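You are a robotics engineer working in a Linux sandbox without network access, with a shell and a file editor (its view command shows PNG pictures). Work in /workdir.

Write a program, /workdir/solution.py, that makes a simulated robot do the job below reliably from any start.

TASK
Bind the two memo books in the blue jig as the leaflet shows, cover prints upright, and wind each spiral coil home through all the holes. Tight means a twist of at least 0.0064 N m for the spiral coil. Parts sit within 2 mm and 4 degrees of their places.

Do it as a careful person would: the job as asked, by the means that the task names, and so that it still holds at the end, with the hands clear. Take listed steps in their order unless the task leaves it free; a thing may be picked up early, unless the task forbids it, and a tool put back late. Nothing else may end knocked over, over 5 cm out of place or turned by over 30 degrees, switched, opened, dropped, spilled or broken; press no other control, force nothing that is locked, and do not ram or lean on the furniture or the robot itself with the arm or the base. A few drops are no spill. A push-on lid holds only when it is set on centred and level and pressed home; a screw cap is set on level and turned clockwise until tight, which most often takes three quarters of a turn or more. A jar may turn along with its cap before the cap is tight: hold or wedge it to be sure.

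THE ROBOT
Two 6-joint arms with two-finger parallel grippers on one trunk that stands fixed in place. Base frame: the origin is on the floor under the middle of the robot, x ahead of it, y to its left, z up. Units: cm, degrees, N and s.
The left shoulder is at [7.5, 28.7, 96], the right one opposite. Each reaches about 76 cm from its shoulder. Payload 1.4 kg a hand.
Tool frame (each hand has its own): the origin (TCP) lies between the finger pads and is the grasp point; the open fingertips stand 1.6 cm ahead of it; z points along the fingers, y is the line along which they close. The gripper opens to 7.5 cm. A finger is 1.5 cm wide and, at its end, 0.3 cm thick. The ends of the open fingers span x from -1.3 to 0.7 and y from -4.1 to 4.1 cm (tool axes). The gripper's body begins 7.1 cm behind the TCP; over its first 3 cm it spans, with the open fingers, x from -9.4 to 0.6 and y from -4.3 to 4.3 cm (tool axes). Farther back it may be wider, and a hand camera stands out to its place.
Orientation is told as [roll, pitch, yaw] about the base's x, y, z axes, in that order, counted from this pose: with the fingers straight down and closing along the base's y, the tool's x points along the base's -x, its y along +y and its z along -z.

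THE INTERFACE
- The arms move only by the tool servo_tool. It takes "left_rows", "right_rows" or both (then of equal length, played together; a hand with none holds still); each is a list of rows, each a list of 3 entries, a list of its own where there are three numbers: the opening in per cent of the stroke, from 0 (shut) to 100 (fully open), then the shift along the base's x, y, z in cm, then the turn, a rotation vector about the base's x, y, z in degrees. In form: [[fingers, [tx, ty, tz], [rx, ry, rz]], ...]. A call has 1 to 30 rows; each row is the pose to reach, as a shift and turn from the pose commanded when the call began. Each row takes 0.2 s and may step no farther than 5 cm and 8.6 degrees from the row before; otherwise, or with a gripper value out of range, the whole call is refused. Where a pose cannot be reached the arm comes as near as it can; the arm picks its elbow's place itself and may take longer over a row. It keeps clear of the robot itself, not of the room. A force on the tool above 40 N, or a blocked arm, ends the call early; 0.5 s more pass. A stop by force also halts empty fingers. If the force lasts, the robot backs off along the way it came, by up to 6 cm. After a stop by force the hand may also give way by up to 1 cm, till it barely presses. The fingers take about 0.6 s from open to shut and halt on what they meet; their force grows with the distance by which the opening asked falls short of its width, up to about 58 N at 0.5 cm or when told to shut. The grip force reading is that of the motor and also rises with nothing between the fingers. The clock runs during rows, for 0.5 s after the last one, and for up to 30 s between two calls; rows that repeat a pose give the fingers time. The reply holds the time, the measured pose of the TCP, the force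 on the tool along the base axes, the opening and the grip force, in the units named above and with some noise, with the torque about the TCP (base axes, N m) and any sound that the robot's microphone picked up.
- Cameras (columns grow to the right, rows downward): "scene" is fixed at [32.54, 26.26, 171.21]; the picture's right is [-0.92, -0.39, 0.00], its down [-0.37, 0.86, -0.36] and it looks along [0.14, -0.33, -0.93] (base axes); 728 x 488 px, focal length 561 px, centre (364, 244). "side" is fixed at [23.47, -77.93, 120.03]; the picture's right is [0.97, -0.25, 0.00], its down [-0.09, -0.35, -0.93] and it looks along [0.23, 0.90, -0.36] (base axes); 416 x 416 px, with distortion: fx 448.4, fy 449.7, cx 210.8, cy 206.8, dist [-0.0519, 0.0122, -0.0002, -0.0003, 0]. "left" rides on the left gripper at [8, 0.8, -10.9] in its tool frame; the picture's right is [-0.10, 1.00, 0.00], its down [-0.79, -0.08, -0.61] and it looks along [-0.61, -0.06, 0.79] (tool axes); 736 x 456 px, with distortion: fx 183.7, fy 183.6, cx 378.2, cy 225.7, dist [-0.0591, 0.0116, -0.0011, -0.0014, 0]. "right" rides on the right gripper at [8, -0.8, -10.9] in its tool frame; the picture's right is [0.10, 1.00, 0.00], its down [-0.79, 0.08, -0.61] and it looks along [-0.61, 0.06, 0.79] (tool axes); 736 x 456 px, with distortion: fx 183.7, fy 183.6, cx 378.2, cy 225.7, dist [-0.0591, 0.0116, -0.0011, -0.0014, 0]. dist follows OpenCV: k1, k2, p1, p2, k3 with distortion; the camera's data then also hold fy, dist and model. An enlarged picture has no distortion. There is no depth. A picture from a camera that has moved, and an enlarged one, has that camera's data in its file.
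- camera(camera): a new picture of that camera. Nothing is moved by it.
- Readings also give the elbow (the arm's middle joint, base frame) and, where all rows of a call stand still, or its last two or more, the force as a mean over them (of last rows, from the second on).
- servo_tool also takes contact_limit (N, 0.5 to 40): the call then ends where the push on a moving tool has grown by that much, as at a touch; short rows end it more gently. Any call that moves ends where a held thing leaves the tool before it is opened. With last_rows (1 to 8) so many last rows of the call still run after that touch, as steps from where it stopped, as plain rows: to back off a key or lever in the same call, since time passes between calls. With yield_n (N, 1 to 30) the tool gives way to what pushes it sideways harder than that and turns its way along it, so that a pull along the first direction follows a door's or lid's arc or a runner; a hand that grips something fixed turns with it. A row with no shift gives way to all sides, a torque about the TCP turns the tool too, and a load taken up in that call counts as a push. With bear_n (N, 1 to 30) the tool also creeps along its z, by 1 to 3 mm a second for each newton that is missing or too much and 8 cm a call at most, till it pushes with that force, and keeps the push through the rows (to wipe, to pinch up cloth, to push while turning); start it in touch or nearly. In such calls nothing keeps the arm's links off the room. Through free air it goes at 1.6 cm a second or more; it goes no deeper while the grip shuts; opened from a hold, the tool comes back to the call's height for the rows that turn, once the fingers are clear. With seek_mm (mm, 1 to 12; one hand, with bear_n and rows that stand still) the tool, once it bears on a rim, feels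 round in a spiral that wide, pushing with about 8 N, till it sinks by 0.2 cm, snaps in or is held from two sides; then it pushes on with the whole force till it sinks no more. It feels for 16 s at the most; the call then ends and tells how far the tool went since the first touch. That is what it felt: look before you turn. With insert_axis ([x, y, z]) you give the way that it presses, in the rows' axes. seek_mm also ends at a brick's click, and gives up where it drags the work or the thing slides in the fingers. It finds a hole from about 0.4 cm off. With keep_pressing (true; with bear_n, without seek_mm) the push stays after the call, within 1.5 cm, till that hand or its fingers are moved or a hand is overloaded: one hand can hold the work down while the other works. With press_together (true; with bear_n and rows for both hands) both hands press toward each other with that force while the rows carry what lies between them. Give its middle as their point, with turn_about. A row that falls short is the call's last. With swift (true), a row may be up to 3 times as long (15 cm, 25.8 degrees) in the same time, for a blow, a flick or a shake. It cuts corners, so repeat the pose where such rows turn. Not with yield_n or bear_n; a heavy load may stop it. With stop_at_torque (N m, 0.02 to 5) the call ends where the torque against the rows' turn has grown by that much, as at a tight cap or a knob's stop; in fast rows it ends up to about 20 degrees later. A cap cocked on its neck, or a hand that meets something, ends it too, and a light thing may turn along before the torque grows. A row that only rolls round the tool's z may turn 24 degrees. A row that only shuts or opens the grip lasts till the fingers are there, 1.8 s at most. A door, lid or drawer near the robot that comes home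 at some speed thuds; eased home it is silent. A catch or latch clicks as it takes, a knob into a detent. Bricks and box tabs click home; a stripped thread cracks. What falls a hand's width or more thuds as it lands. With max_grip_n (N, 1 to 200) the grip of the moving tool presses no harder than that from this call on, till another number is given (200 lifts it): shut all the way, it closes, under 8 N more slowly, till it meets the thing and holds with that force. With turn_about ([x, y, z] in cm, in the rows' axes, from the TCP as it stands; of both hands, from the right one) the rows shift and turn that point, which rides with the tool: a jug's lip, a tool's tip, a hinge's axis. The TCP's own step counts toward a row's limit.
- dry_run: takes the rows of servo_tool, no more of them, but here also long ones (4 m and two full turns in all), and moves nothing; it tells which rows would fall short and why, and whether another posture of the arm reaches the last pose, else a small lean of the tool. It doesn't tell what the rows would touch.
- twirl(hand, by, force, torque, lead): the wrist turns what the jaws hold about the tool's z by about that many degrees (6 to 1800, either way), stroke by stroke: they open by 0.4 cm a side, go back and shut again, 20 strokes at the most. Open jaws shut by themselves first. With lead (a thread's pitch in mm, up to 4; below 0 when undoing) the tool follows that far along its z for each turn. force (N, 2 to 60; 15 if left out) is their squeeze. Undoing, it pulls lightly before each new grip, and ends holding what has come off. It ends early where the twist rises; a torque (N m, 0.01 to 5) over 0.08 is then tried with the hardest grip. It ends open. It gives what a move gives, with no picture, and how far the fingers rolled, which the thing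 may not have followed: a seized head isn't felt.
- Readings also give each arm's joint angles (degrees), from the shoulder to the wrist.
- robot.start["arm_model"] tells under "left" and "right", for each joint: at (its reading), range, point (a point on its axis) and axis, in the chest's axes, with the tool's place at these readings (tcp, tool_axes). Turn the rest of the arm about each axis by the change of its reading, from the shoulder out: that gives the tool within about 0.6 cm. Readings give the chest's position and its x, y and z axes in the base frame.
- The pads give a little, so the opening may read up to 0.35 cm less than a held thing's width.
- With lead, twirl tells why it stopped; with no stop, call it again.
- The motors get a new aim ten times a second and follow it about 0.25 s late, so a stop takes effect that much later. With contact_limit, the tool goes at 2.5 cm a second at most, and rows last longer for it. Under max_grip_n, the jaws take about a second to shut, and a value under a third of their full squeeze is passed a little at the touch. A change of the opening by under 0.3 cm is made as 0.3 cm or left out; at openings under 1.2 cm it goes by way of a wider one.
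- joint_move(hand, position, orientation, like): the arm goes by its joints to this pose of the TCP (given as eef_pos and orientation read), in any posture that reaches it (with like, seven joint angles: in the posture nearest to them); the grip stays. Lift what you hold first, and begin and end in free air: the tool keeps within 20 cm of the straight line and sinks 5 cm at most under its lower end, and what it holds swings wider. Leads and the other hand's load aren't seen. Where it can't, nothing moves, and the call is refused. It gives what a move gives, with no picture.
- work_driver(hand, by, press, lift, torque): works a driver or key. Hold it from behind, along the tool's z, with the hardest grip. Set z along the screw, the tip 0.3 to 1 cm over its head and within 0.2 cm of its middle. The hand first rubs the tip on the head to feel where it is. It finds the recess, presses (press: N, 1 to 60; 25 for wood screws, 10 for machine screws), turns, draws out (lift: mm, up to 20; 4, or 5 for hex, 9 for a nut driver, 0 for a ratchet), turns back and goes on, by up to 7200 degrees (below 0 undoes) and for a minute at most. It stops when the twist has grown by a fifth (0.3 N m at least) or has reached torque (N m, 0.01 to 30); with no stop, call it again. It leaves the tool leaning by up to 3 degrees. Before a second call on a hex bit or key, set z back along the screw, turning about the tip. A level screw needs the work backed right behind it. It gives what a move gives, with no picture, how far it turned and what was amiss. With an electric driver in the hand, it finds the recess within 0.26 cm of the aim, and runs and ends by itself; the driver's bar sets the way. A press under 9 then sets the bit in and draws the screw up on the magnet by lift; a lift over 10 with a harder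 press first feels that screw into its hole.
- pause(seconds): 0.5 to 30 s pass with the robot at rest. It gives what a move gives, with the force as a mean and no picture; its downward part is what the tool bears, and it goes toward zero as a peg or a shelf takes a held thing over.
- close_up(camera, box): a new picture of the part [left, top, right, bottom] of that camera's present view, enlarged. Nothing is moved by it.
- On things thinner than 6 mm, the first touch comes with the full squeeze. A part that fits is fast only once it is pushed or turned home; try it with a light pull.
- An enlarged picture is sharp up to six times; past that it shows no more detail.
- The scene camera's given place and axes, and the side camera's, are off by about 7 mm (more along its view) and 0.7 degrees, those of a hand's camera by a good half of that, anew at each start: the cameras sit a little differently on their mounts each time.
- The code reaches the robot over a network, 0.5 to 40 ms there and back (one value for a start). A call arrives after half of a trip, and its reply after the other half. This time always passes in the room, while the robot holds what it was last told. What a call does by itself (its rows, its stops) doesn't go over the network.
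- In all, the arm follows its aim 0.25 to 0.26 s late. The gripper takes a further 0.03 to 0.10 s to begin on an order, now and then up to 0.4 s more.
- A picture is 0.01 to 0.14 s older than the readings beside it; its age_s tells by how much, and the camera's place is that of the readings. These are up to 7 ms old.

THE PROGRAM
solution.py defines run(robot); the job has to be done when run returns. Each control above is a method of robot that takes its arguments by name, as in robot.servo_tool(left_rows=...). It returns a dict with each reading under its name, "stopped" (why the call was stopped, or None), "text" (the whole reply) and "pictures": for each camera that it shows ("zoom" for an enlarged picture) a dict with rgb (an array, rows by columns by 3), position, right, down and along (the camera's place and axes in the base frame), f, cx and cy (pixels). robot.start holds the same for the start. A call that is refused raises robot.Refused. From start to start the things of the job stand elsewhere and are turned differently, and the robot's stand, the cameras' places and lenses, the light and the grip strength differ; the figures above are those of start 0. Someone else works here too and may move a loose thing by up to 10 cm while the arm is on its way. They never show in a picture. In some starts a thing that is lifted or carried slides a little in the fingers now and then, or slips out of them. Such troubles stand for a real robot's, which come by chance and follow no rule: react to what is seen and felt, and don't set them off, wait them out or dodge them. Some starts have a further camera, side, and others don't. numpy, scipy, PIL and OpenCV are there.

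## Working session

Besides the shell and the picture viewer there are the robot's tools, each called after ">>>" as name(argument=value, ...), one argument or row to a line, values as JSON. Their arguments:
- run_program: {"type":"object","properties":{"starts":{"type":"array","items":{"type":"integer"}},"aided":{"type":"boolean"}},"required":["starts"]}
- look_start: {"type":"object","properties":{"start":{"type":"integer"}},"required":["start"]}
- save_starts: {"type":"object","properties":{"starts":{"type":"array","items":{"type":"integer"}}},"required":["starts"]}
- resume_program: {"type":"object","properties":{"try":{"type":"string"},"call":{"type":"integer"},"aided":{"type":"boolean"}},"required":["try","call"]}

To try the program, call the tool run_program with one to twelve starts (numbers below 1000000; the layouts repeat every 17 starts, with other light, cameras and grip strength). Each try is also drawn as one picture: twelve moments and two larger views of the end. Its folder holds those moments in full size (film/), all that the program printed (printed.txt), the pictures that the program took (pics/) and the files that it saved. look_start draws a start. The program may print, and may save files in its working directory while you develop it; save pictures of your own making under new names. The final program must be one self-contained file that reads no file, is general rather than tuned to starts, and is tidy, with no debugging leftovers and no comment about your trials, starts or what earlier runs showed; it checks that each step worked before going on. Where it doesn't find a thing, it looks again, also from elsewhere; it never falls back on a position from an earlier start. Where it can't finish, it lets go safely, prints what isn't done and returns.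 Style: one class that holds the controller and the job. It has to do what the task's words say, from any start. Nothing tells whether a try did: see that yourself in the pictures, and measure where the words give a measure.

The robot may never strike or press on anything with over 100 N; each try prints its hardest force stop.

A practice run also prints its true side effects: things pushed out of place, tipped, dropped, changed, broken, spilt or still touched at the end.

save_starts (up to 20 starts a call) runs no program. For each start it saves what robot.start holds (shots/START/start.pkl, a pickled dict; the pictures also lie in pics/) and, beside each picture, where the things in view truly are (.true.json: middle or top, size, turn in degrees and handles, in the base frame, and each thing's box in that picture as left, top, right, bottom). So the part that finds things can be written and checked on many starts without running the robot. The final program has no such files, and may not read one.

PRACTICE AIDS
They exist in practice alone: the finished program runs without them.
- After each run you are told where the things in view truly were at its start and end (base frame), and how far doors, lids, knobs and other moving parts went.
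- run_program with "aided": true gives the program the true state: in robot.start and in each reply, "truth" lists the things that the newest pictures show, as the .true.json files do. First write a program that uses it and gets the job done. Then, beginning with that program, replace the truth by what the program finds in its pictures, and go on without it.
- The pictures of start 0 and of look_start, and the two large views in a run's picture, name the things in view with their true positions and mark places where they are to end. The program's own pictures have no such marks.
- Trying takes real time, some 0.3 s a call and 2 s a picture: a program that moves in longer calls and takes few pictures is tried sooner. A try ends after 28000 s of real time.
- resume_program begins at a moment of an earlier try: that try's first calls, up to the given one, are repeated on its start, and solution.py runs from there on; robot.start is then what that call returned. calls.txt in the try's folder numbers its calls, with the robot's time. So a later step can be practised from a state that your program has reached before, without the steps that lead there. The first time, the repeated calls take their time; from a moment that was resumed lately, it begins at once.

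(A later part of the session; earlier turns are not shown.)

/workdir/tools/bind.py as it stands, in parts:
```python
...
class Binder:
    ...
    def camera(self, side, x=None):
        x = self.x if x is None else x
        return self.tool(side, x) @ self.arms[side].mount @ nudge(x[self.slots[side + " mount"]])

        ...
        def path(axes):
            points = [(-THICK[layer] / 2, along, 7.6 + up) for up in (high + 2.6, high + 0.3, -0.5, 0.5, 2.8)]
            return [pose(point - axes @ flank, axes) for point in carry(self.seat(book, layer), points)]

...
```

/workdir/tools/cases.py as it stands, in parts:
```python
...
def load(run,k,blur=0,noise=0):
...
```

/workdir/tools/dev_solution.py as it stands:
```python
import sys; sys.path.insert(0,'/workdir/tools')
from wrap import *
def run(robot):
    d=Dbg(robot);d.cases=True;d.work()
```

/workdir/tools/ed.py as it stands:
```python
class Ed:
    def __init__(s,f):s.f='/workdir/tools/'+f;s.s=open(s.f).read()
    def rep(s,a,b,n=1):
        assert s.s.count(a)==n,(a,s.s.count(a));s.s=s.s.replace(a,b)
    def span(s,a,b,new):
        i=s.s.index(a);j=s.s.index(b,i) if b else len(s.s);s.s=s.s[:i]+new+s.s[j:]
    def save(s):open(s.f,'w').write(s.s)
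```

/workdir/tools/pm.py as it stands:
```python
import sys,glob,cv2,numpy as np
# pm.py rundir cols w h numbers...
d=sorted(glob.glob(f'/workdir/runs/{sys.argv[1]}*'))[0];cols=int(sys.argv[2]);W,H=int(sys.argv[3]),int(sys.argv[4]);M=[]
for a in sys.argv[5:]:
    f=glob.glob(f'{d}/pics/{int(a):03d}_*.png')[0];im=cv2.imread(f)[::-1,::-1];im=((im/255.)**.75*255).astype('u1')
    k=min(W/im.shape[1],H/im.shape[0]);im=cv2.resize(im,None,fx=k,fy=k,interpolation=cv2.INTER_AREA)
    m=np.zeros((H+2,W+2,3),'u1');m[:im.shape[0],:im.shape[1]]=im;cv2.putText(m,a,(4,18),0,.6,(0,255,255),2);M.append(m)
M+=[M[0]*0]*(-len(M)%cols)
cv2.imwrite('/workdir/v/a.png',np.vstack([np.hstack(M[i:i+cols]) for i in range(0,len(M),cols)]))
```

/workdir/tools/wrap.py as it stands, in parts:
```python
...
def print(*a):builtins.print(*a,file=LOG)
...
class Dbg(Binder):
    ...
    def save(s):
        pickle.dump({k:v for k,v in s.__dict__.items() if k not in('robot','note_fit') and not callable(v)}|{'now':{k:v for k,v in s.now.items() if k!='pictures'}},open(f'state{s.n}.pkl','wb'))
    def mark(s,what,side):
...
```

View /workdir/v/a.png

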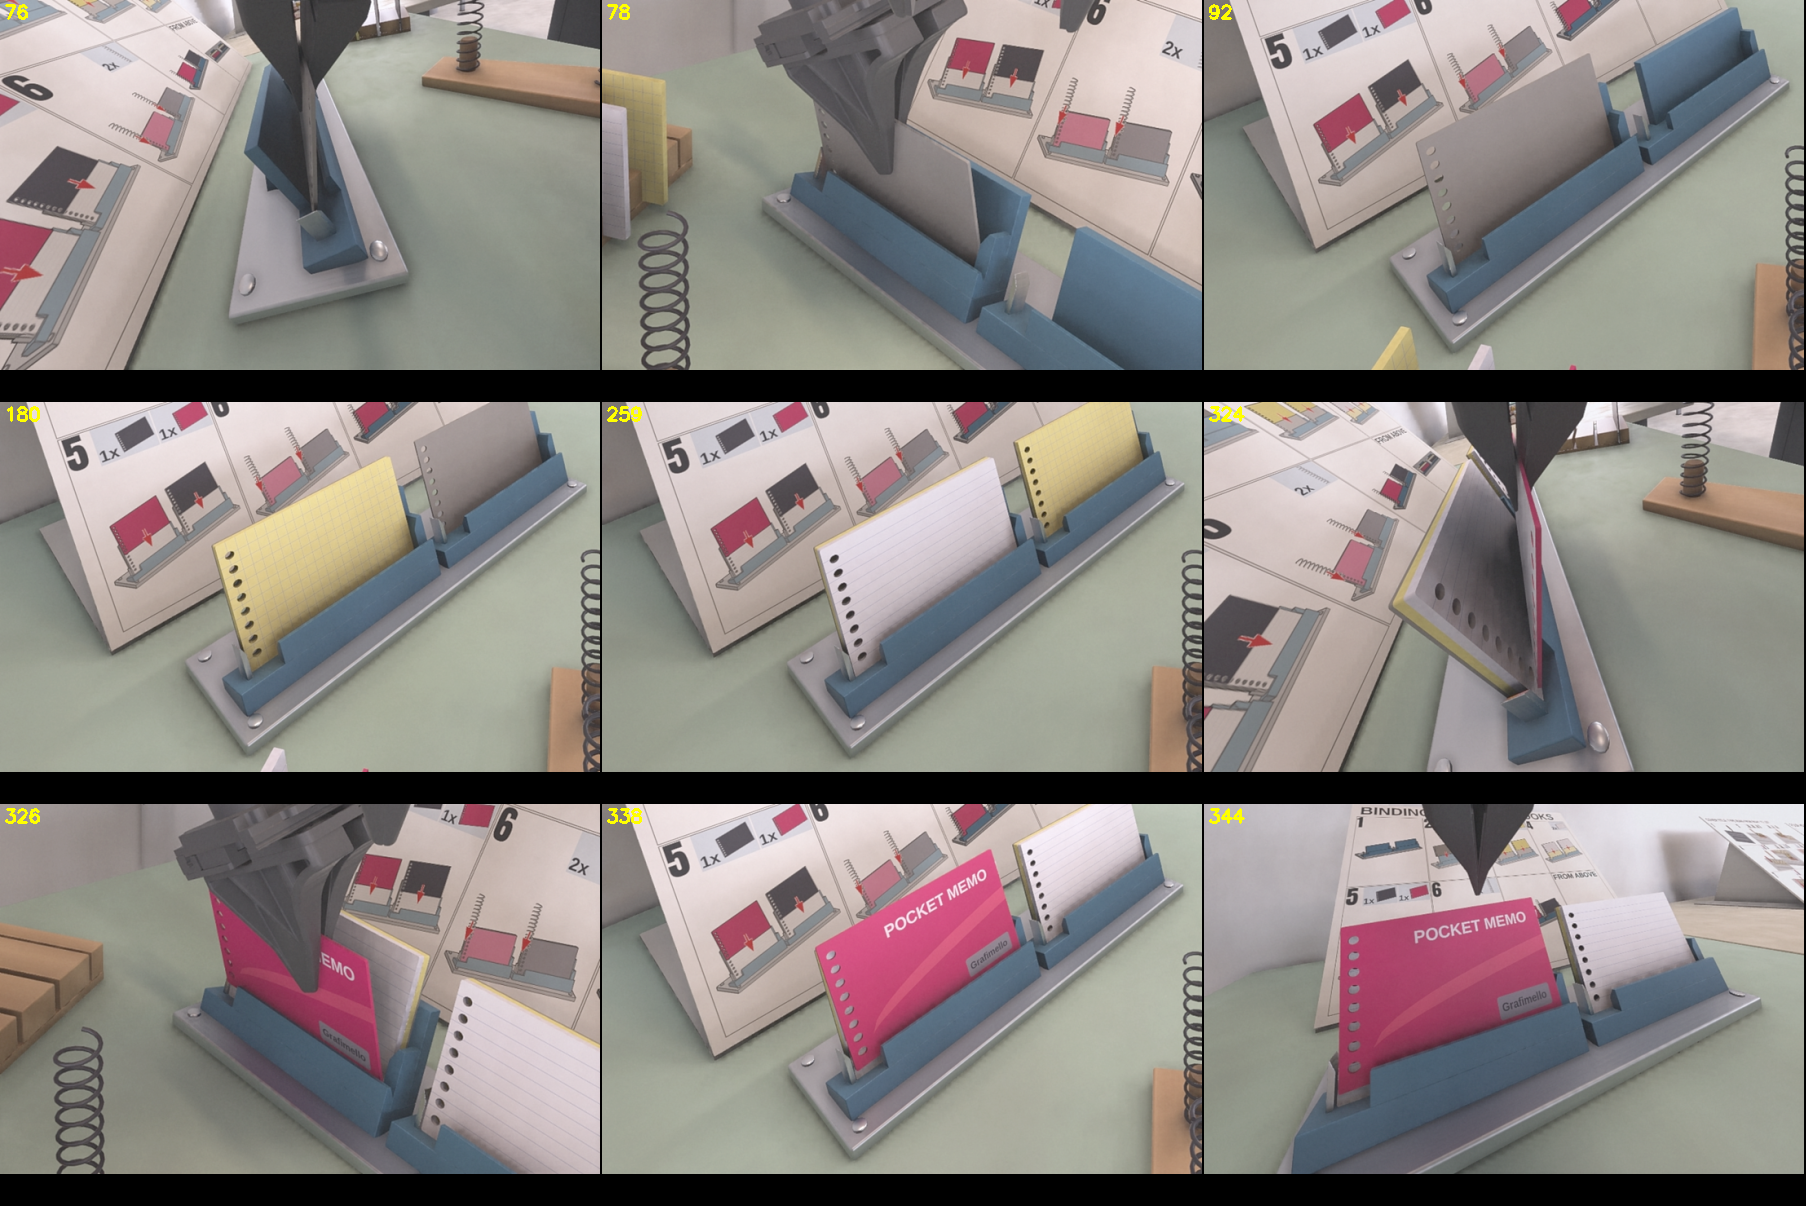

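```bash
cd /workdir; cat > solution.py <<'E'
import numpy as np, cv2
def run(robot):
    r=robot.camera(camera="scene")
    for t in r["truth"]:
        if t["centre"][0]>48 and t["centre"][0]<56 and t["centre"][1]>10: print({k:v for k,v in t.items() if k not in("box","size")})
E
sed -n 60,76p runs/097_start220/calls.txt
```

```text
60 90.3 s servo_tool
61 94.5 s servo_tool
62 94.5 s close_up
63 95.6 s pause
64 95.6 s close_up
65 97.0 s servo_tool
66 98.1 s servo_tool
67 102.4 s servo_tool
68 103.7 s servo_tool
69 105.4 s servo_tool
70 105.4 s close_up
71 107.6 s servo_tool
72 109.7 s servo_tool
73 112.5 s servo_tool
74 117.0 s servo_tool
75 117.0 s close_up
76 118.2 s servo_tool
```

>>> resume_program(
  try="097_start220",
  call=74,
  aided=true,
)

```text
start 220: the program ran to its end; ended at 117 s after 1 calls; force stops 0; side effects: none; picture: runs/098_start220/film.png
truly, at the start (base frame, cm): back board middle [43.5, 35.6, 78.4], turned -60.0 degrees; squared block middle [40.4, 33.8, 78.4], turned -60.0 degrees; ruled block middle [37.3, 32.0, 78.4], turned -60.0 degrees; front cover middle [34.1, 30.2, 78.4], turned -60.0 degrees; back board middle [40.2, -15.4, 78.4], turned -112.0 degrees; squared block middle [36.9, -14.0, 78.4], turned -112.0 degrees; ruled block middle [33.6, -12.7, 78.4], turned -112.0 degrees; front cover middle [30.2, -11.3, 78.4], turned -112.0 degrees; spiral coil middle [30.9, 18.9, 80.1], turned -56.0 degrees; spiral coil middle [35.3, 12.2, 80.1], turned -56.0 degrees; sheet rack middle [38.8, 32.9, 75.3], turned -60.0 degrees; sheet rack middle [35.2, -13.4, 75.3], turned -112.0 degrees; peg board middle [33.1, 15.5, 76.1], turned -56.0 degrees; parts bin middle [12.0, 64.0, 109.3], turned 0.0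 degrees
truly, at the end (base frame, cm): back board middle [52.4, 17.0, 79.3], turned -90.0 degrees; squared block middle [40.4, 33.8, 78.4], turned -60.0 degrees; ruled block middle [37.3, 32.0, 78.4], turned -60.0 degrees; front cover middle [34.1, 30.2, 78.4], turned -60.0 degrees; back board middle [40.2, -15.4, 78.4], turned -112.0 degrees; squared block middle [36.9, -14.0, 78.4], turned -112.0 degrees; ruled block middle [33.6, -12.7, 78.4], turned -112.0 degrees; front cover middle [30.2, -11.3, 78.4], turned -112.0 degrees; spiral coil middle [30.9, 18.9, 80.1], turned -56.0 degrees; spiral coil middle [35.3, 12.2, 80.1], turned -56.0 degrees; sheet rack middle [35.2, -13.4, 75.3], turned -112.0 degrees; sheet rack middle [38.8, 32.9, 75.3], turned -60.0 degrees; peg board middle [33.1, 15.5, 76.1], turned -56.0 degrees; parts bin middle [12.0, 64.0, 109.3], turned 0.0 degrees; leaflet middle [70.0, 7.1, 87.3], turned -90.0 degrees
{'name': 'back board', 'centre': [52.4, 17.0, 79.3], 'yaw': -90.0, 'tilt': 15, 'foot_top_z': [75.6, 83.0]}
```

>>> resume_program(
  try="097_start220",
  call=222,
  aided=true,
)

```text
start 220: the program ran to its end; ended at 345 s after 1 calls; force stops 0; side effects: none; picture: runs/099_start220/film.png
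truly, at the start (base frame, cm): back board middle [43.5, 35.6, 78.4], turned -60.0 degrees; squared block middle [40.4, 33.8, 78.4], turned -60.0 degrees; ruled block middle [37.3, 32.0, 78.4], turned -60.0 degrees; front cover middle [34.1, 30.2, 78.4], turned -60.0 degrees; back board middle [40.2, -15.4, 78.4], turned -112.0 degrees; squared block middle [36.9, -14.0, 78.4], turned -112.0 degrees; ruled block middle [33.6, -12.7, 78.4], turned -112.0 degrees; front cover middle [30.2, -11.3, 78.4], turned -112.0 degrees; spiral coil middle [30.9, 18.9, 80.1], turned -56.0 degrees; spiral coil middle [35.3, 12.2, 80.1], turned -56.0 degrees; sheet rack middle [38.8, 32.9, 75.3], turned -60.0 degrees; sheet rack middle [35.2, -13.4, 75.3], turned -112.0 degrees; peg board middle [33.1, 15.5, 76.1], turned -56.0 degrees; parts bin middle [12.0, 64.0, 109.3], turned 0.0 degrees
truly, at the end (base frame, cm): back board middle [52.4, 17.0, 79.3], turned -90.0 degrees; squared block middle [52.1, 17.0, 79.4], turned -90.0 degrees; ruled block middle [51.7, 17.0, 79.5], turned -90.0 degrees; front cover middle [34.2, 30.2, 78.4], turned -60.0 degrees; back board middle [52.4, 1.6, 79.3], turned -90.0 degrees; squared block middle [52.1, 1.6, 79.4], turned -90.0 degrees; ruled block middle [33.5, -12.7, 78.4], turned -112.0 degrees; front cover middle [30.1, -11.3, 78.4], turned -112.0 degrees; spiral coil middle [30.9, 18.9, 80.1], turned -56.0 degrees; spiral coil middle [35.3, 12.2, 80.1], turned -56.0 degrees; sheet rack middle [35.1, -13.4, 75.3], turned -112.0 degrees; sheet rack middle [38.9, 32.9, 75.3], turned -60.0 degrees; peg board middle [33.1, 15.5, 76.1], turned -56.0 degrees; parts bin middle [12.0, 64.0, 109.3], turned 0.0 degrees; leaflet middle [70.0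, 7.1, 87.3], turned -90.0 degrees
{'name': 'back board', 'centre': [52.4, 17.0, 79.3], 'yaw': -90.0, 'tilt': 15, 'foot_top_z': [75.6, 83.0]}
{'name': 'squared block', 'centre': [52.1, 17.0, 79.4], 'yaw': -90.0, 'tilt': 15, 'foot_top_z': [75.7, 83.1]}
{'name': 'ruled block', 'centre': [51.7, 17.0, 79.5], 'yaw': -90.0, 'tilt': 15, 'foot_top_z': [75.8, 83.2]}
```

```bash
cd /workdir; sed -n 272,314p runs/097_start220/calls.txt | tr '\n' ';'
```

```text
272 422.7 s servo_tool;273 422.7 s close_up;274 423.8 s pause;275 423.8 s close_up;276 425.7 s servo_tool;277 425.7 s close_up;278 426.8 s pause;279 426.8 s close_up;280 428.1 s servo_tool;281 429.2 s servo_tool;282 430.3 s servo_tool;283 434.2 s servo_tool;284 434.2 s close_up;285 435.4 s pause;286 435.4 s close_up;287 437.1 s servo_tool;288 438.2 s servo_tool;289 442.3 s servo_tool;290 443.4 s servo_tool;291 445.4 s servo_tool;292 445.4 s close_up;293 447.6 s servo_tool;294 449.9 s servo_tool;295 452.7 s servo_tool;296 457.0 s servo_tool;297 457.0 s close_up;298 462.6 s servo_tool;299 462.6 s close_up;300 465.3 s servo_tool;301 466.2 s servo_tool;302 469.9 s servo_tool;303 469.9 s close_up;304 471.2 s servo_tool;305 472.3 s servo_tool;306 473.4 s servo_tool;307 474.5 s servo_tool;308 480.5 s servo_tool;309 486.1 s servo_tool;310 488.4 s servo_tool;311 489.3 s servo_tool;312 493.7 s servo_tool;313 493.7 s close_up;314 495.9 s servo_tool;
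```

>>> resume_program(
  try="097_start220",
  call=285,
  aided=true,
)

```text
start 220: the program ran to its end; ended at 435 s after 1 calls; force stops 0; side effects: w coil cover0 is still touched; picture: runs/100_start220/film.png
truly, at the start (base frame, cm): back board middle [43.5, 35.6, 78.4], turned -60.0 degrees; squared block middle [40.4, 33.8, 78.4], turned -60.0 degrees; ruled block middle [37.3, 32.0, 78.4], turned -60.0 degrees; front cover middle [34.1, 30.2, 78.4], turned -60.0 degrees; back board middle [40.2, -15.4, 78.4], turned -112.0 degrees; squared block middle [36.9, -14.0, 78.4], turned -112.0 degrees; ruled block middle [33.6, -12.7, 78.4], turned -112.0 degrees; front cover middle [30.2, -11.3, 78.4], turned -112.0 degrees; spiral coil middle [30.9, 18.9, 80.1], turned -56.0 degrees; spiral coil middle [35.3, 12.2, 80.1], turned -56.0 degrees; sheet rack middle [38.8, 32.9, 75.3], turned -60.0 degrees; sheet rack middle [35.2, -13.4, 75.3], turned -112.0 degrees; peg board middle [33.1, 15.5, 76.1], turned -56.0 degrees; parts bin middle [12.0, 64.0, 109.3], turned 0.0 degrees
truly, at the end (base frame, cm): back board middle [52.4, 17.0, 79.3], turned -90.0 degrees; squared block middle [52.1, 17.0, 79.4], turned -90.0 degrees; ruled block middle [51.7, 17.0, 79.5], turned -90.0 degrees; front cover middle [49.6, 16.9, 80.6], turned -90.0 degrees; back board middle [52.4, 1.6, 79.3], turned -90.0 degrees; squared block middle [52.1, 1.6, 79.4], turned -90.0 degrees; ruled block middle [51.7, 1.6, 79.5], turned -90.0 degrees; front cover middle [30.1, -11.3, 78.4], turned -112.0 degrees; spiral coil middle [30.9, 18.9, 80.1], turned -56.0 degrees; spiral coil middle [35.3, 12.2, 80.1], turned -56.0 degrees; peg board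 middle [33.1, 15.5, 76.1], turned -56.0 degrees; sheet rack middle [38.9, 33.0, 75.3], turned -59.0 degrees; leaflet middle [70.0, 7.1, 87.3], turned -90.0 degrees; sheet rack middle [35.1, -13.4, 75.3], turned -112.0 degrees
{'name': 'back board', 'centre': [52.4, 17.0, 79.3], 'yaw': -90.0, 'tilt': 15, 'foot_top_z': [75.6, 83.0]}
{'name': 'squared block', 'centre': [52.1, 17.0, 79.4], 'yaw': -90.0, 'tilt': 15, 'foot_top_z': [75.7, 83.1]}
{'name': 'ruled block', 'centre': [51.7, 17.0, 79.5], 'yaw': -90.0, 'tilt': 15, 'foot_top_z': [75.8, 83.2]}
{'name': 'front cover', 'centre': [49.6, 16.9, 80.6], 'yaw': -90.0, 'tilt': 13, 'foot_top_z': [76.8, 84.3]}
```

>>> resume_program(
  try="097_start220",
  call=291,
  aided=true,
)

```text
start 220: the program ran to its end; ended at 445 s after 1 calls; force stops 0; side effects: none; picture: runs/101_start220/film.png
truly, at the start (base frame, cm): back board middle [43.5, 35.6, 78.4], turned -60.0 degrees; squared block middle [40.4, 33.8, 78.4], turned -60.0 degrees; ruled block middle [37.3, 32.0, 78.4], turned -60.0 degrees; front cover middle [34.1, 30.2, 78.4], turned -60.0 degrees; back board middle [40.2, -15.4, 78.4], turned -112.0 degrees; squared block middle [36.9, -14.0, 78.4], turned -112.0 degrees; ruled block middle [33.6, -12.7, 78.4], turned -112.0 degrees; front cover middle [30.2, -11.3, 78.4], turned -112.0 degrees; spiral coil middle [30.9, 18.9, 80.1], turned -56.0 degrees; spiral coil middle [35.3, 12.2, 80.1], turned -56.0 degrees; sheet rack middle [38.8, 32.9, 75.3], turned -60.0 degrees; sheet rack middle [35.2, -13.4, 75.3], turned -112.0 degrees; peg board middle [33.1, 15.5, 76.1], turned -56.0 degrees; parts bin middle [12.0, 64.0, 109.3], turned 0.0 degrees
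truly, at the end (base frame, cm): back board middle [52.3, 17.0, 79.4], turned -91.0 degrees; squared block middle [52.0, 17.0, 79.4], turned -91.0 degrees; ruled block middle [51.6, 17.0, 79.5], turned -91.0 degrees; front cover middle [51.5, 17.0, 80.3], turned -91.0 degrees; back board middle [52.4, 1.6, 79.3], turned -90.0 degrees; squared block middle [52.1, 1.6, 79.4], turned -90.0 degrees; ruled block middle [51.7, 1.6, 79.5], turned -90.0 degrees; front cover middle [30.1, -11.3, 78.4], turned -112.0 degrees; spiral coil middle [30.9, 18.9, 80.1], turned -56.0 degrees; spiral coil middle [35.3, 12.2, 80.1], turned -56.0 degrees; peg board middle [33.1, 15.5, 76.1], turned -56.0 degrees; sheet rack middle [38.9, 33.0, 75.3], turned -59.0 degrees; leaflet middle [70.0, 7.1, 87.3], turned -90.0 degrees; sheet rack middle [35.1, -13.4, 75.3], turned -112.0 degrees
{'name': 'back board', 'centre': [52.3, 17.0, 79.4], 'yaw': -91.0, 'tilt': 15, 'foot_top_z': [75.6, 83.1]}
{'name': 'squared block', 'centre': [52.0, 17.0, 79.4], 'yaw': -91.0, 'tilt': 15, 'foot_top_z': [75.7, 83.2]}
{'name': 'ruled block', 'centre': [51.6, 17.0, 79.5], 'yaw': -91.0, 'tilt': 15, 'foot_top_z': [75.8, 83.3]}
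{'name': 'front cover', 'centre': [51.5, 17.0, 80.3], 'yaw': -91.0, 'tilt': 15, 'foot_top_z': [76.4, 84.3]}
```

>>> resume_program(
  try="097_start220",
  call=296,
  aided=true,
)

```text
start 220: the program ran to its end; ended at 457 s after 1 calls; force stops 0; side effects: none; picture: runs/102_start220/film.png
truly, at the start (base frame, cm): back board middle [43.5, 35.6, 78.4], turned -60.0 degrees; squared block middle [40.4, 33.8, 78.4], turned -60.0 degrees; ruled block middle [37.3, 32.0, 78.4], turned -60.0 degrees; front cover middle [34.1, 30.2, 78.4], turned -60.0 degrees; back board middle [40.2, -15.4, 78.4], turned -112.0 degrees; squared block middle [36.9, -14.0, 78.4], turned -112.0 degrees; ruled block middle [33.6, -12.7, 78.4], turned -112.0 degrees; front cover middle [30.2, -11.3, 78.4], turned -112.0 degrees; spiral coil middle [30.9, 18.9, 80.1], turned -56.0 degrees; spiral coil middle [35.3, 12.2, 80.1], turned -56.0 degrees; sheet rack middle [38.8, 32.9, 75.3], turned -60.0 degrees; sheet rack middle [35.2, -13.4, 75.3], turned -112.0 degrees; peg board middle [33.1, 15.5, 76.1], turned -56.0 degrees; parts bin middle [12.0, 64.0, 109.3], turned 0.0 degrees
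truly, at the end (base frame, cm): back board middle [52.3, 17.0, 79.4], turned -91.0 degrees; squared block middle [52.0, 17.0, 79.4], turned -91.0 degrees; ruled block middle [51.6, 17.0, 79.5], turned -91.0 degrees; front cover middle [51.5, 17.0, 80.3], turned -91.0 degrees; back board middle [52.4, 1.6, 79.3], turned -90.0 degrees; squared block middle [52.1, 1.6, 79.4], turned -90.0 degrees; ruled block middle [51.7, 1.6, 79.5], turned -90.0 degrees; front cover middle [30.1, -11.3, 78.4], turned -112.0 degrees; spiral coil middle [30.9, 18.9, 80.1], turned -56.0 degrees; spiral coil middle [35.3, 12.2, 80.1], turned -56.0 degrees; sheet rack middle [35.1, -13.4, 75.3], turned -112.0 degrees; sheet rack middle [38.9, 33.0, 75.3], turned -59.0 degrees; peg board middle [33.1, 15.5, 76.1], turned -56.0 degrees; parts bin middle [12.0, 64.0, 109.3], turned 0.0 degrees; leaflet middle [70.0, 7.1, 87.3], turned -90.0 degrees
{'name': 'back board', 'centre': [52.3, 17.0, 79.4], 'yaw': -91.0, 'tilt': 15, 'foot_top_z': [75.6, 83.1]}
{'name': 'squared block', 'centre': [52.0, 17.0, 79.4], 'yaw': -91.0, 'tilt': 15, 'foot_top_z': [75.7, 83.2]}
{'name': 'ruled block', 'centre': [51.6, 17.0, 79.5], 'yaw': -91.0, 'tilt': 15, 'foot_top_z': [75.8, 83.3]}
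{'name': 'front cover', 'centre': [51.5, 17.0, 80.3], 'yaw': -91.0, 'tilt': 15, 'foot_top_z': [76.4, 84.3]}
```

```bash
cd /workdir; python3 tools/pm.py 097_start220 2 900 560 324 326 340 423
```

```text
(no output)
```

View /workdir/v/a.png

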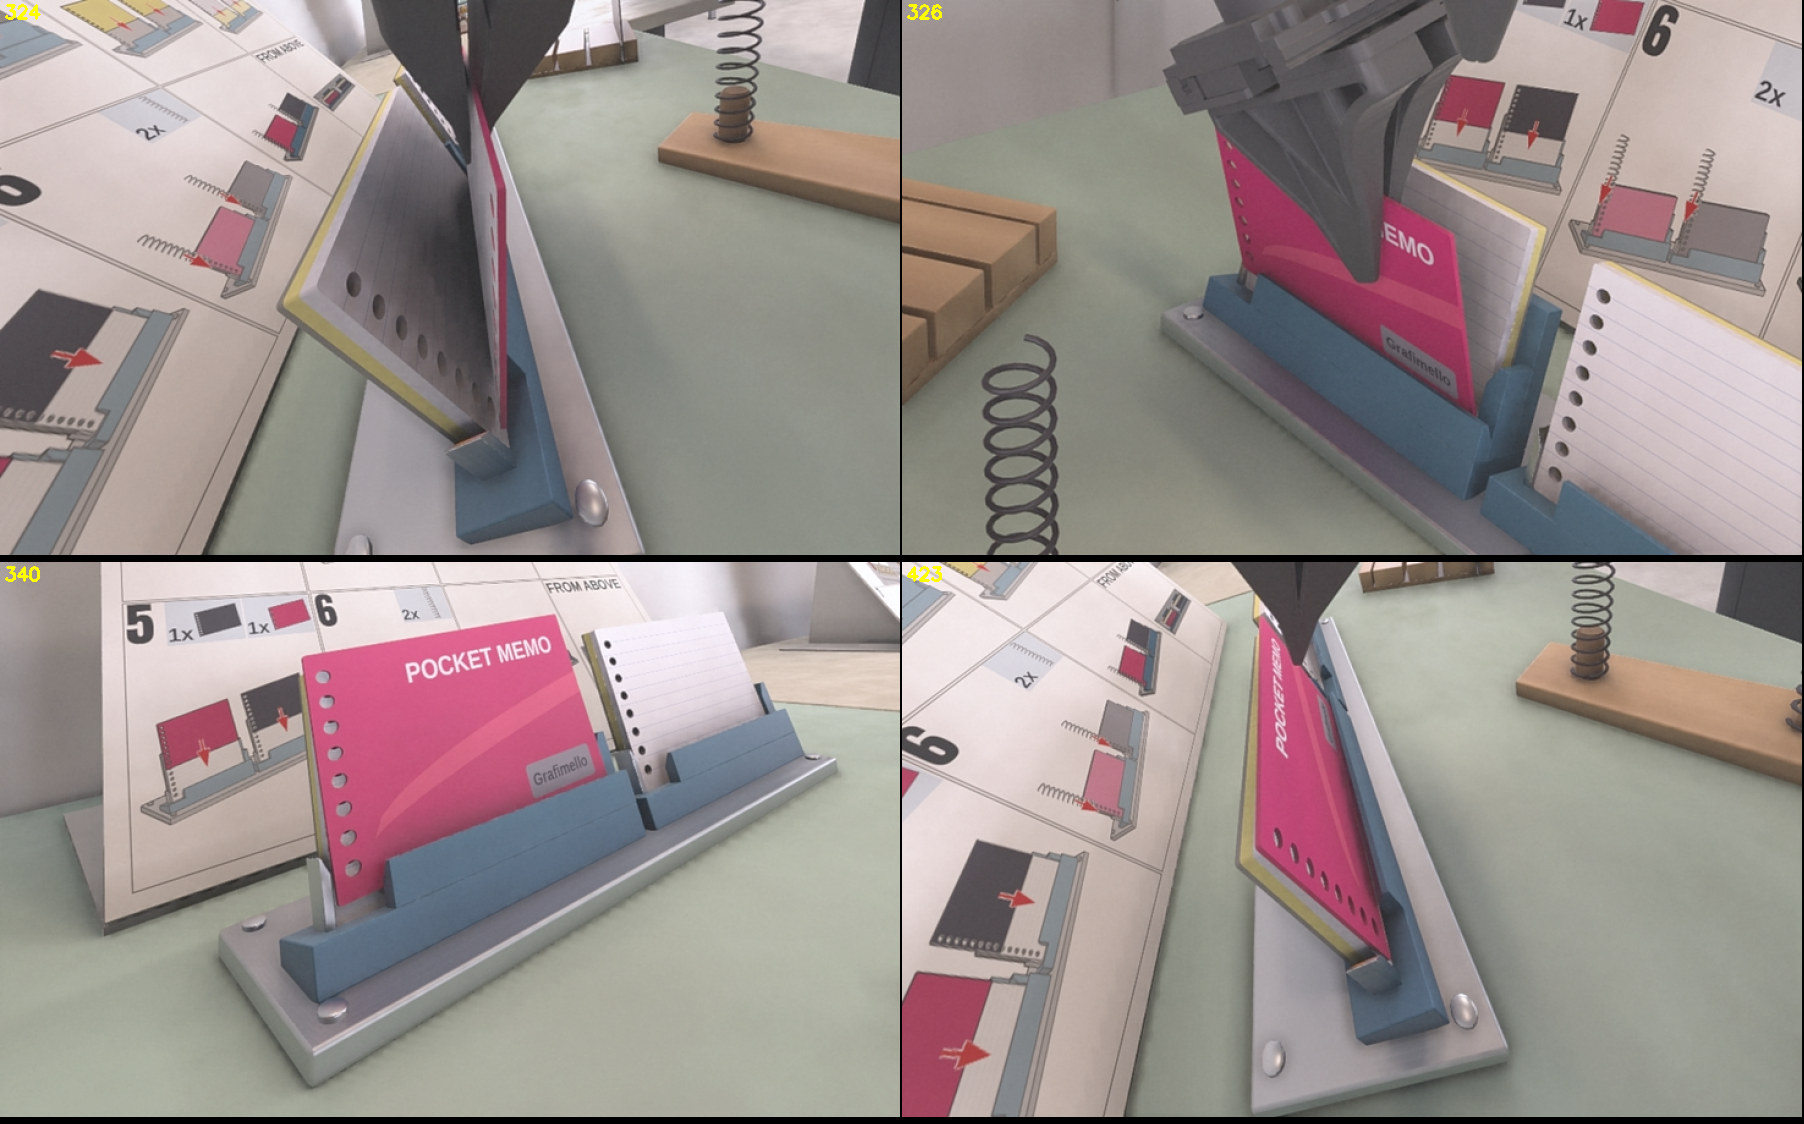

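```bash
cd /workdir/runs; for d in 094_* 088_*; do echo $d; grep -h "^   down" $d/log.txt | tail -n +5 | sed 's/  */ /g'; done | head -90
```

```text
094_start117
 down [ 0.1 0.02 0.42 0.36 -36.57 0.44] floor 0.46 along 0.05
 down [ 0.01 0.02 0.27 0.75 -28.77 0. ] floor 0.31 along 0.05
 down [ 0.08 0.06 0.68 0.76 -36.75 0.63] floor 0.65 along 0.05
 down [ 0.08 0.01 0.42 0.23 -28.88 0.06] floor 0.62 along 0.05
094_start119
 down [ 0.11 0.03 0.41 0.2 -36.62 0.43] floor 0.46 along 0.05
 down [ -0.02 0.1 0.38 0.8 -33.02 0.19] floor 0.39 along 0.05
 down [ 0.08 0.03 0.68 0.24 -36.52 0.38] floor 0.65 along 0.05
 down [ 0.01 -0.07 0.61 0.86 -33.07 0.19] floor 0.64 along 0.05
094_start120
 down [ 0.05 0.03 0.29 0.39 -28.55 0.48] floor 0.31 along 0.05
 down [ -0.01 0.04 0.32 0.91 -28.97 0.07] floor 0.31 along 0.05
 down [ 0.08 0.04 0.56 0.46 -28.66 0.38] floor 0.62 along 0.05
 down [ 0.01 -0.03 0.63 0.73 -28.89 0.28] floor 0.62 along 0.05
094_start123
 down [ 0.07 -0.02 0.29 0.44 -32.53 0.49] floor 0.39 along 0.05
 down [ 0.04 -0.03 0.59 0.53 -41.13 -0.04] floor 0.51 along 0.05
 down [ 0.07 0.04 0.61 0.57 -32.66 0.67] floor 0.64 along 0.05
 down [ -0.01 -0.02 0.73 1.03 -36.73 0.33] floor 0.65 along 0.05
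094_start125
 down [ 0.06 0.1 0.27 0.85 -28.71 0.69] floor 0.31 along 0.05
 down [ 0.01 0.03 0.27 0.97 -28.62 0.02] floor 0.31 along 0.05
 down [ 0.11 0.07 0.5 0.52 -28.66 0.49] floor 0.62 along 0.05
 down [ 0.03 0.03 0.59 0.8 -28.77 0.2 ] floor 0.62 along 0.05
094_start127
 down [ 0.03 -0.02 0.2 0.35 -24.77 0.55] floor 0.21 along 0.05
 down [ 0.03 -0.05 0.27 0.53 -29.05 -0.21] floor 0.31 along 0.05
 down [ 0.05 -0.03 0.53 0.06 -24.69 0.36] floor 0.6 along 0.05
 down [ 0.02 -0. 0.59 0.64 -29.19 0.13] floor 0.62 along 0.05
094_start128
 down [ 0.11 0.05 0.23 0.77 -29.16 0.45] floor 0.31 along 0.05
 down [ 0.02 0.01 0.26 0.85 -28.53 -0.02] floor 0.31 along 0.05
 down [ 0.07 -0.02 0.59 1.16 -28.73 0.48] floor 0.62 along 0.05
 down [ 0.04 0.02 0.57 0.77 -28.93 0.15] floor 0.62 along 0.05
094_start130
 down [ 0.08 0.01 0.2 0.64 -28.87 0.7 ] floor 0.31 along 0.05
 down [ 0. 0.03 0.28 1.05 -28.76 0.07] floor 0.31 along 0.05
 down [ 0.09 0. 0.64 0.52 -28.74 0.58] floor 0.62 along 0.05
 down [ 0. -0.03 0.62 1.08 -28.94 0.23] floor 0.62 along 0.05
088_start109
 down [ 0.1 0.12 0.24 1.03 -28.65 0.56] floor 0.31 along 0.05
 down [ -0.01 -0.01 0.32 1.04 -29.03 0.11] floor 0.31 along 0.05
 down [ 0.09 0.03 0.54 0.66 -28.74 0.1 ] floor 0.62 along 0.05
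 down [ 0.01 -0.01 0.54 0.94 -28.86 0.18] floor 0.62 along 0.05
088_start114
 down [ 0.05 0.06 0.27 0.9 -28.76 0.58] floor 0.31 along 0.05
 down [ -0.02 0.05 0.23 0.92 -24.54 0.07] floor 0.21 along 0.05
 down [ 0.05 0.08 0.58 1.07 -28.76 0.41] floor 0.62 along 0.05
 down [ 0.05 -0.01 0.41 0.43 -24.83 0.23] floor 0.6 along 0.05
088_start116
 down [ 0.06 0.03 0.27 0.57 -28.85 0.44] floor 0.31 along 0.05
 down [ 0. 0.03 0.27 0.94 -28.67 0.1 ] floor 0.31 along 0.05
 down [ 0.07 0.01 0.56 0.56 -28.75 0.29] floor 0.62 along 0.05
 down [ 0.03 0.03 0.53 0.63 -29.2 0.3 ] floor 0.62 along 0.05
088_start117
 down [ 0.08 0.03 0.44 0.22 -36.51 0.36] floor 0.46 along 0.05
 down [ 0.03 0.01 0.27 0.78 -28.89 -0.06] floor 0.31 along 0.05
 down [ 0.05 0.04 0.7 0.64 -36.72 0.55] floor 0.65 along 0.05
 down [ 0.06 0.01 0.49 0.56 -29.01 0.12] floor 0.62 along 0.05
088_start118
 down [ 0.09 0.01 0.23 0.12 -28.69 0.45] floor 0.31 along 0.05
 down [ -0.01 0.05 0.33 1.03 -28.64 0.08] floor 0.31 along 0.05
 down [ 0.09 -0. 0.5 0.77 -28.77 0.41] floor 0.62 along 0.05
 down [ 0.04 -0.03 0.55 0.91 -28.59 0.11] floor 0.62 along 0.05
088_start119
 down [ 0.04 -0.02 0.35 0.22 -32.43 0.45] floor 0.39 along 0.05
 down [ 0.04 0.02 0.31 0.45 -33.14 -0.07] floor 0.39 along 0.05
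 down [ 0.07 0.07 0.63 0.25 -32.37 0.58] floor 0.64 along 0.05
 down [ 0.09 -0.06 0.51 0.33 -33.22 -0.04] floor 0.64 along 0.05
088_start120
 down [ 0.07 0.07 0.25 0.35 -28.5 0.48] floor 0.31 along 0.05
 down [ -0.01 0. 0.32 0.97 -29.02 0.03] floor 0.31 along 0.05
 down [ 0.1 0.04 0.56 0.51 -28.58 0.5 ] floor 0.62 along 0.05
 down [ 0.01 -0.01 0.63 0.66 -28.96 0.25] floor 0.62 along 0.05
088_start50
 down [ 0.09 0.05 0.24 0.56 -28.65 0.65] floor 0.31 along 0.05
 down [ 0.03 -0.04 0.2 0.54 -28.9 -0.1 ] floor 0.31 along 0.05
 down [ 0.08 0.01 0.56 0.24 -28.71 0.47] floor 0.62 along 0.05
 down [ 0.02 -0.02 0.65 0.5 -29.12 0.2 ] floor 0.62 along 0.05
```

```bash
cd /workdir; cp tools/dev_solution.py solution.py; sed -i 's/d.cases=True;//' solution.py tools/dev_solution.py; python3 - <<'E'
import sys;sys.path.insert(0,'/workdir/tools')
from ed import Ed
e=Ed('wrap.py')
e.rep("{k:v for k,v in s.now.items() if k!='pictures'}},open","{k:v for k,v in s.now.items() if k!='pictures'}}|{'arms':{n:Record(**{**vars(a),'lens':Record(**{k:v for k,v in vars(a.lens).items() if k not in('rgb','soft','log')})}) for n,a in s.arms.items()}},open")
e.save()
E
cat solution.py
```

```text
import sys; sys.path.insert(0,'/workdir/tools')
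from wrap import *
def run(robot):
    d=Dbg(robot);d.work()
```

>>> run_program(
  starts=[220],
)

```text
start 220: the program ran to its end; ended at 1002 s after 522 calls; force stops 0; side effects: none; picture: runs/103_start220/film.png
truly, at the start (base frame, cm): back board middle [43.5, 35.6, 78.4], turned -60.0 degrees; squared block middle [40.4, 33.8, 78.4], turned -60.0 degrees; ruled block middle [37.3, 32.0, 78.4], turned -60.0 degrees; front cover middle [34.1, 30.2, 78.4], turned -60.0 degrees; back board middle [40.2, -15.4, 78.4], turned -112.0 degrees; squared block middle [36.9, -14.0, 78.4], turned -112.0 degrees; ruled block middle [33.6, -12.7, 78.4], turned -112.0 degrees; front cover middle [30.2, -11.3, 78.4], turned -112.0 degrees; spiral coil middle [30.9, 18.9, 80.1], turned -56.0 degrees; spiral coil middle [35.3, 12.2, 80.1], turned -56.0 degrees; sheet rack middle [38.8, 32.9, 75.3], turned -60.0 degrees; sheet rack middle [35.2, -13.4, 75.3], turned -112.0 degrees; peg board middle [33.1, 15.5, 76.1], turned -56.0 degrees; parts bin middle [12.0, 64.0, 109.3], turned 0.0 degrees
truly, at the end (base frame, cm): back board middle [52.4, 17.1, 79.3], turned -90.0 degrees; squared block middle [52.1, 17.0, 79.4], turned -90.0 degrees; ruled block middle [51.7, 17.0, 79.5], turned -90.0 degrees; front cover middle [51.4, 17.0, 79.6], turned -90.0 degrees; back board middle [52.4, 1.6, 79.3], turned -90.0 degrees; squared block middle [52.1, 1.6, 79.4], turned -90.0 degrees; ruled block middle [51.7, 1.6, 79.5], turned -90.0 degrees; front cover middle [51.4, 1.6, 79.6], turned -90.0 degrees; spiral coil middle [52.3, 23.3, 81.0], turned 4.0 degrees; spiral coil middle [52.3, 8.0, 81.0], turned -86.0 degrees; sheet rack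 middle [35.4, -13.4, 75.3], turned -113.0 degrees; sheet rack middle [38.6, 32.8, 75.3], turned -59.0 degrees; peg board middle [33.5, 15.5, 76.1], turned -58.0 degrees; leaflet middle [70.0, 7.1, 87.3], turned -90.0 degrees; parts bin middle [12.0, 64.0, 109.3], turned 0.0 degrees
Both books are bound.
```

```bash
cd /workdir/runs/103_start220; awk '/laying the cover of the left/,/laying the cover of the right/' log.txt; grep -h "felt\|^   down" log.txt; ls -la state2[89]*
```

```text
== step laying the cover of the left book call 253 t=399.3
   plan left 3 0.47 [1, 28, -1, 5] 0 -14
   travel left room 2.66 need 2.0  q [ -5.85   4.07 127.94  37.33  62.72 -64.55]
   fit114 l left rack [ 0.06 -0.07 -0.02  0.03 -0.37  0.14] sd [0.01 0.01 0.02 0.12 0.1  0.07] share 0.89 surprise 1 
   fit115 l left rack [ 0.05 -0.03 -0.02  0.05 -0.03  0.01] sd [0.01 0.01 0.02 0.12 0.1  0.07] share 0.84 surprise 1 
   astride [-0.08 -0.01 -0.11  0.1  -0.12 -0.2 ]
== closing left call 260 t=410.2
   width 0.07 held [ 0.08  0.11 -0.08  0.41 -0.02 -0.05]
== lifted left call 262 t=415.1
   travel left room 1.51 need 1.09  q [ 14.12  28.27  96.34  36.54  63.84 -77.18]
   fit116 l jig [ 0.01 -0.1   0.3  -0.07 -0.12 -0.08] sd [0.05 0.07 0.25 1.21 0.76 0.26] share 0.65 surprise 1 
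   fit117 r jig [ 0.02 -0.01 -0.01 -0.04  0.02  0.09] sd [0.2  0.16 0.17 0.23 0.77 0.39] share 0.71 surprise 0 
   fit118 r left load [ 0.02 -0.04  0.06  0.57 -0.06  0.05] sd [0.1  0.13 0.12 0.25 0.22 0.19] share 1.00 surprise 0 
   fit119 r jig [-0.01 -0.01 -0.03 -0.02  0.03  0.08] sd [0.12 0.1  0.11 0.17 0.5  0.23] share 0.73 surprise 1 
   fit120 r left load [ 0.02  0.02 -0.04 -0.02 -0.03  0.07] sd [0.1  0.14 0.14 0.25 0.21 0.18] share 1.00 surprise 0 
   fit121 l jig [ 0.01 -0.03 -0.01 -0.11  0.02  0.01] sd [0.07 0.04 0.56 2.12 0.61 0.27] share 0.85 surprise 0 
   fit122 l left load [-0.05  0.04 -0.02 -0.08 -0.14  0.02] sd [0.07 0.24 0.46 2.19 0.5  0.24] share 0.91 surprise 2 
== over left call 270 t=422.6
   felt [  0.09  -0.02   0.51   0.85 -29.     0.4 ]
   fit123 l jig [ 0.01 -0.01 -0.05  0.12 -0.   -0.  ] sd [0.07 0.03 0.26 0.85 0.76 0.27] share 0.76 surprise 0 
   fit124 l left load [-0.    0.    0.   -0.04  0.06 -0.09] sd [0.7  3.67 2.51 4.21 0.83 1.29] share 0.96 surprise 0 
   fit125 r jig [-0.04 -0.03 -0.05  0.04 -0.13 -0.04] sd [0.1  0.08 0.09 0.15 0.38 0.17] share 0.83 surprise 1 
   fit126 r left load [-0.01  0.04  0.01 -0.05  0.02 -0.02] sd [1.04 1.49 1.36 2.1  1.58 1.91] share 1.00 surprise 0 
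   down [  0.08   0.02   0.53   0.86 -28.99   0.37] floor 0.62 along 0.05
== try left call 275 t=429.1
== down left call 276 t=430.4
== laid left call 278 t=435.6
   plan press 0.07 [14, 28, 0]
   travel left room 1.51 need 1.49  q [ 11.46  31.23  93.86  36.84  63.36 -79.68]
   fit127 l jig [-0.    0.06  0.08 -0.09  0.18  0.2 ] sd [0.02 0.02 0.05 0.27 0.41 0.07] share 0.73 surprise 1 
== pressed left call 284 t=445.2
   travel left room 3.14 need 1.85  q [  1.18 -21.02 118.83  53.59  65.4  -35.44]
   fit128 l jig [-0.   -0.07 -0.15  0.15  0.4  -0.06] sd [0.04 0.03 0.04 0.14 0.47 0.12] share 0.75 surprise 2 
   fit129 l left sheet [-0.02  0.04 -0.06  0.13  0.31 -0.3 ] sd [0.63 0.26 0.19 0.72 1.9  2.1 ] share 0.97 surprise 1 
   error left 3 [ 0.05 -0.07 -0.04]
== step laying the cover of the right book call 286 t=449.6
   felt [ -0.01  -0.1    0.     0.21 -28.61   0.48]
   down [ -0.04  -0.02   0.03  -0.06 -28.51   0.65] floor 0.1 along 0.05
   felt [ -0.06   0.01   0.13   0.94 -28.96   0.73]
   down [ -0.12  -0.01   0.17   1.25 -28.81   0.79] floor 0.1 along 0.05
   felt [  0.13  -0.05   0.08   0.13 -28.64   0.64]
   down [  0.11   0.04   0.06   0.15 -28.61   0.54] floor 0.19 along 0.05
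   felt [  0.05   0.04   0.13   1.   -29.02   0.4 ]
   down [  0.02  -0.     0.14   0.81 -29.13   0.44] floor 0.19 along 0.05
   felt [  0.1   -0.01   0.18   0.35 -28.75   0.62]
   down [  0.1    0.07   0.19   0.31 -28.72   0.53] floor 0.31 along 0.05
   felt [  0.05  -0.03   0.31   0.57 -28.85   0.23]
   down [  0.02   0.     0.28   0.7  -28.92   0.01] floor 0.31 along 0.05
   felt [  0.09  -0.02   0.51   0.85 -29.     0.4 ]
   down [  0.08   0.02   0.53   0.86 -28.99   0.37] floor 0.62 along 0.05
   felt [  0.08  -0.01   0.58   0.75 -28.5    0.21]
   down [  0.08  -0.11   0.45   0.74 -28.63  -0.  ] floor 0.62 along 0.05
-rw-r--r-- 1 agent agent 453233 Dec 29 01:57 state284.pkl
-rw-r--r-- 1 agent agent 452509 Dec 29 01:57 state286.pkl
-rw-r--r-- 1 agent agent 453351 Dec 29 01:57 state295.pkl
-rw-r--r-- 1 agent agent 460569 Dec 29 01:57 state297.pkl
```

```bash
cd /workdir; python3 - <<'E'
import sys,pickle;sys.path.insert(0,'/workdir/tools')
from bind import *
for n in (270,275,276):
    s=pickle.load(open(f'runs/103_start220/state{n}.pkl','rb'));print(n,[s['now'][k] for k in('left_eef_pos','left_orientation','left_joint angles','left_ft_force')])
E
sed -n 262,278p runs/103_start220/calls.txt | tr '\n' ';'
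cat > solution.py <<'E'
import numpy as np, cv2
def run(robot):
    print([robot.start[k] for k in('left_eef_pos','left_orientation','left_joint angles','left_ft_force')])
    r=robot.camera(camera="scene")
    for t in r["truth"]:
        if t["centre"][0]>44 and t["centre"][0]<56 and t["centre"][1]>10 and 'cover' in t['name']: print({k:v for k,v in t.items() if k not in("box","size")})
E
```

```text
270 [[49.86, 15.7, 84.16], [15.2, -29.3, -100.1], [13.4, 32.7, 0.0, 96.7, 31.7, 62.9, -78.1], [-4.1, -0.6, 0.8]]
275 [[49.62, 15.4, 80.98], [14.6, -28.2, -99.5], [14.3, 35.9, 0.0, 99.3, 26.1, 64.2, -77.2], [-0.7, 1.6, 2.6]]
276 [[49.72, 15.66, 80.96], [14.7, -28.5, -99.5], [13.8, 35.9, 0.0, 99.4, 26.0, 63.9, -77.5], [0.3, -0.3, 3.1]]
262 415.1 s servo_tool;263 418.2 s servo_tool;264 418.2 s close_up;265 419.4 s pause;266 419.4 s close_up;267 421.4 s servo_tool;268 421.4 s close_up;269 422.6 s pause;270 422.6 s close_up;271 423.9 s servo_tool;272 427.9 s servo_tool;273 427.9 s close_up;274 429.1 s pause;275 429.1 s close_up;276 430.4 s servo_tool;277 431.5 s servo_tool;278 435.6 s servo_tool;
```

>>> resume_program(
  try="097_start220",
  call=278,
  aided=true,
)

```text
start 220: the program ran to its end; ended at 427 s after 1 calls; force stops 0; side effects: w coil cover0 is still touched; picture: runs/104_start220/film.png
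truly, at the start (base frame, cm): back board middle [43.5, 35.6, 78.4], turned -60.0 degrees; squared block middle [40.4, 33.8, 78.4], turned -60.0 degrees; ruled block middle [37.3, 32.0, 78.4], turned -60.0 degrees; front cover middle [34.1, 30.2, 78.4], turned -60.0 degrees; back board middle [40.2, -15.4, 78.4], turned -112.0 degrees; squared block middle [36.9, -14.0, 78.4], turned -112.0 degrees; ruled block middle [33.6, -12.7, 78.4], turned -112.0 degrees; front cover middle [30.2, -11.3, 78.4], turned -112.0 degrees; spiral coil middle [30.9, 18.9, 80.1], turned -56.0 degrees; spiral coil middle [35.3, 12.2, 80.1], turned -56.0 degrees; sheet rack middle [38.8, 32.9, 75.3], turned -60.0 degrees; sheet rack middle [35.2, -13.4, 75.3], turned -112.0 degrees; peg board middle [33.1, 15.5, 76.1], turned -56.0 degrees; parts bin middle [12.0, 64.0, 109.3], turned 0.0 degrees
truly, at the end (base frame, cm): back board middle [52.4, 17.0, 79.3], turned -90.0 degrees; squared block middle [52.1, 17.0, 79.4], turned -90.0 degrees; ruled block middle [51.7, 17.0, 79.5], turned -90.0 degrees; front cover middle [49.7, 16.9, 83.3], turned -90.0 degrees; back board middle [52.4, 1.6, 79.3], turned -90.0 degrees; squared block middle [52.1, 1.6, 79.4], turned -90.0 degrees; ruled block middle [51.7, 1.6, 79.5], turned -90.0 degrees; front cover middle [30.1, -11.3, 78.4], turned -112.0 degrees; spiral coil middle [30.9, 18.9, 80.1], turned -56.0 degrees; spiral coil middle [35.3, 12.2, 80.1], turned -56.0 degrees; peg board middle [33.1, 15.5, 76.1], turned -56.0 degrees; leaflet middle [70.0, 7.1, 87.3], turned -90.0 degrees; sheet rack middle [38.9, 33.0, 75.3], turned -59.0 degrees; sheet rack middle [35.1, -13.4, 75.3], turned -112.0 degrees
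[[49.68, 15.78, 84.26], [15.0, -28.9, -99.9], [13.5, 32.3, 0.0, 96.9, 32.0, 63.2, -78.0], [0.2, -1.1, 1.8]]
{'name': 'front cover', 'centre': [49.7, 16.9, 83.3], 'yaw': -90.0, 'tilt': 14, 'foot_top_z': [79.5, 87.0]}
```

>>> resume_program(
  try="097_start220",
  call=282,
  aided=true,
)

```text
start 220: the program ran to its end; ended at 430 s after 1 calls; force stops 0; side effects: w coil cover0 is still touched; picture: runs/105_start220/film.png
truly, at the start (base frame, cm): back board middle [43.5, 35.6, 78.4], turned -60.0 degrees; squared block middle [40.4, 33.8, 78.4], turned -60.0 degrees; ruled block middle [37.3, 32.0, 78.4], turned -60.0 degrees; front cover middle [34.1, 30.2, 78.4], turned -60.0 degrees; back board middle [40.2, -15.4, 78.4], turned -112.0 degrees; squared block middle [36.9, -14.0, 78.4], turned -112.0 degrees; ruled block middle [33.6, -12.7, 78.4], turned -112.0 degrees; front cover middle [30.2, -11.3, 78.4], turned -112.0 degrees; spiral coil middle [30.9, 18.9, 80.1], turned -56.0 degrees; spiral coil middle [35.3, 12.2, 80.1], turned -56.0 degrees; sheet rack middle [38.8, 32.9, 75.3], turned -60.0 degrees; sheet rack middle [35.2, -13.4, 75.3], turned -112.0 degrees; peg board middle [33.1, 15.5, 76.1], turned -56.0 degrees; parts bin middle [12.0, 64.0, 109.3], turned 0.0 degrees
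truly, at the end (base frame, cm): back board middle [52.4, 17.0, 79.3], turned -90.0 degrees; squared block middle [52.1, 17.0, 79.4], turned -90.0 degrees; ruled block middle [51.7, 17.0, 79.5], turned -90.0 degrees; front cover middle [49.9, 16.9, 82.8], turned -90.0 degrees; back board middle [52.4, 1.6, 79.3], turned -90.0 degrees; squared block middle [52.1, 1.6, 79.4], turned -90.0 degrees; ruled block middle [51.7, 1.6, 79.5], turned -90.0 degrees; front cover middle [30.1, -11.3, 78.4], turned -112.0 degrees; spiral coil middle [30.9, 18.9, 80.1], turned -56.0 degrees; spiral coil middle [35.3, 12.2, 80.1], turned -56.0 degrees; peg board middle [33.1, 15.5, 76.1], turned -56.0 degrees; leaflet middle [70.0, 7.1, 87.3], turned -90.0 degrees; sheet rack middle [38.9, 33.0, 75.3], turned -59.0 degrees; sheet rack middle [35.1, -13.4, 75.3], turned -112.0 degrees
[[49.89, 15.55, 83.86], [14.6, -29.3, -99.9], [13.6, 33.4, 0.0, 96.1, 32.0, 62.8, -78.0], [3.3, -0.3, -1.7]]
{'name': 'front cover', 'centre': [49.9, 16.9, 82.8], 'yaw': -90.0, 'tilt': 14, 'foot_top_z': [79.0, 86.5]}
```

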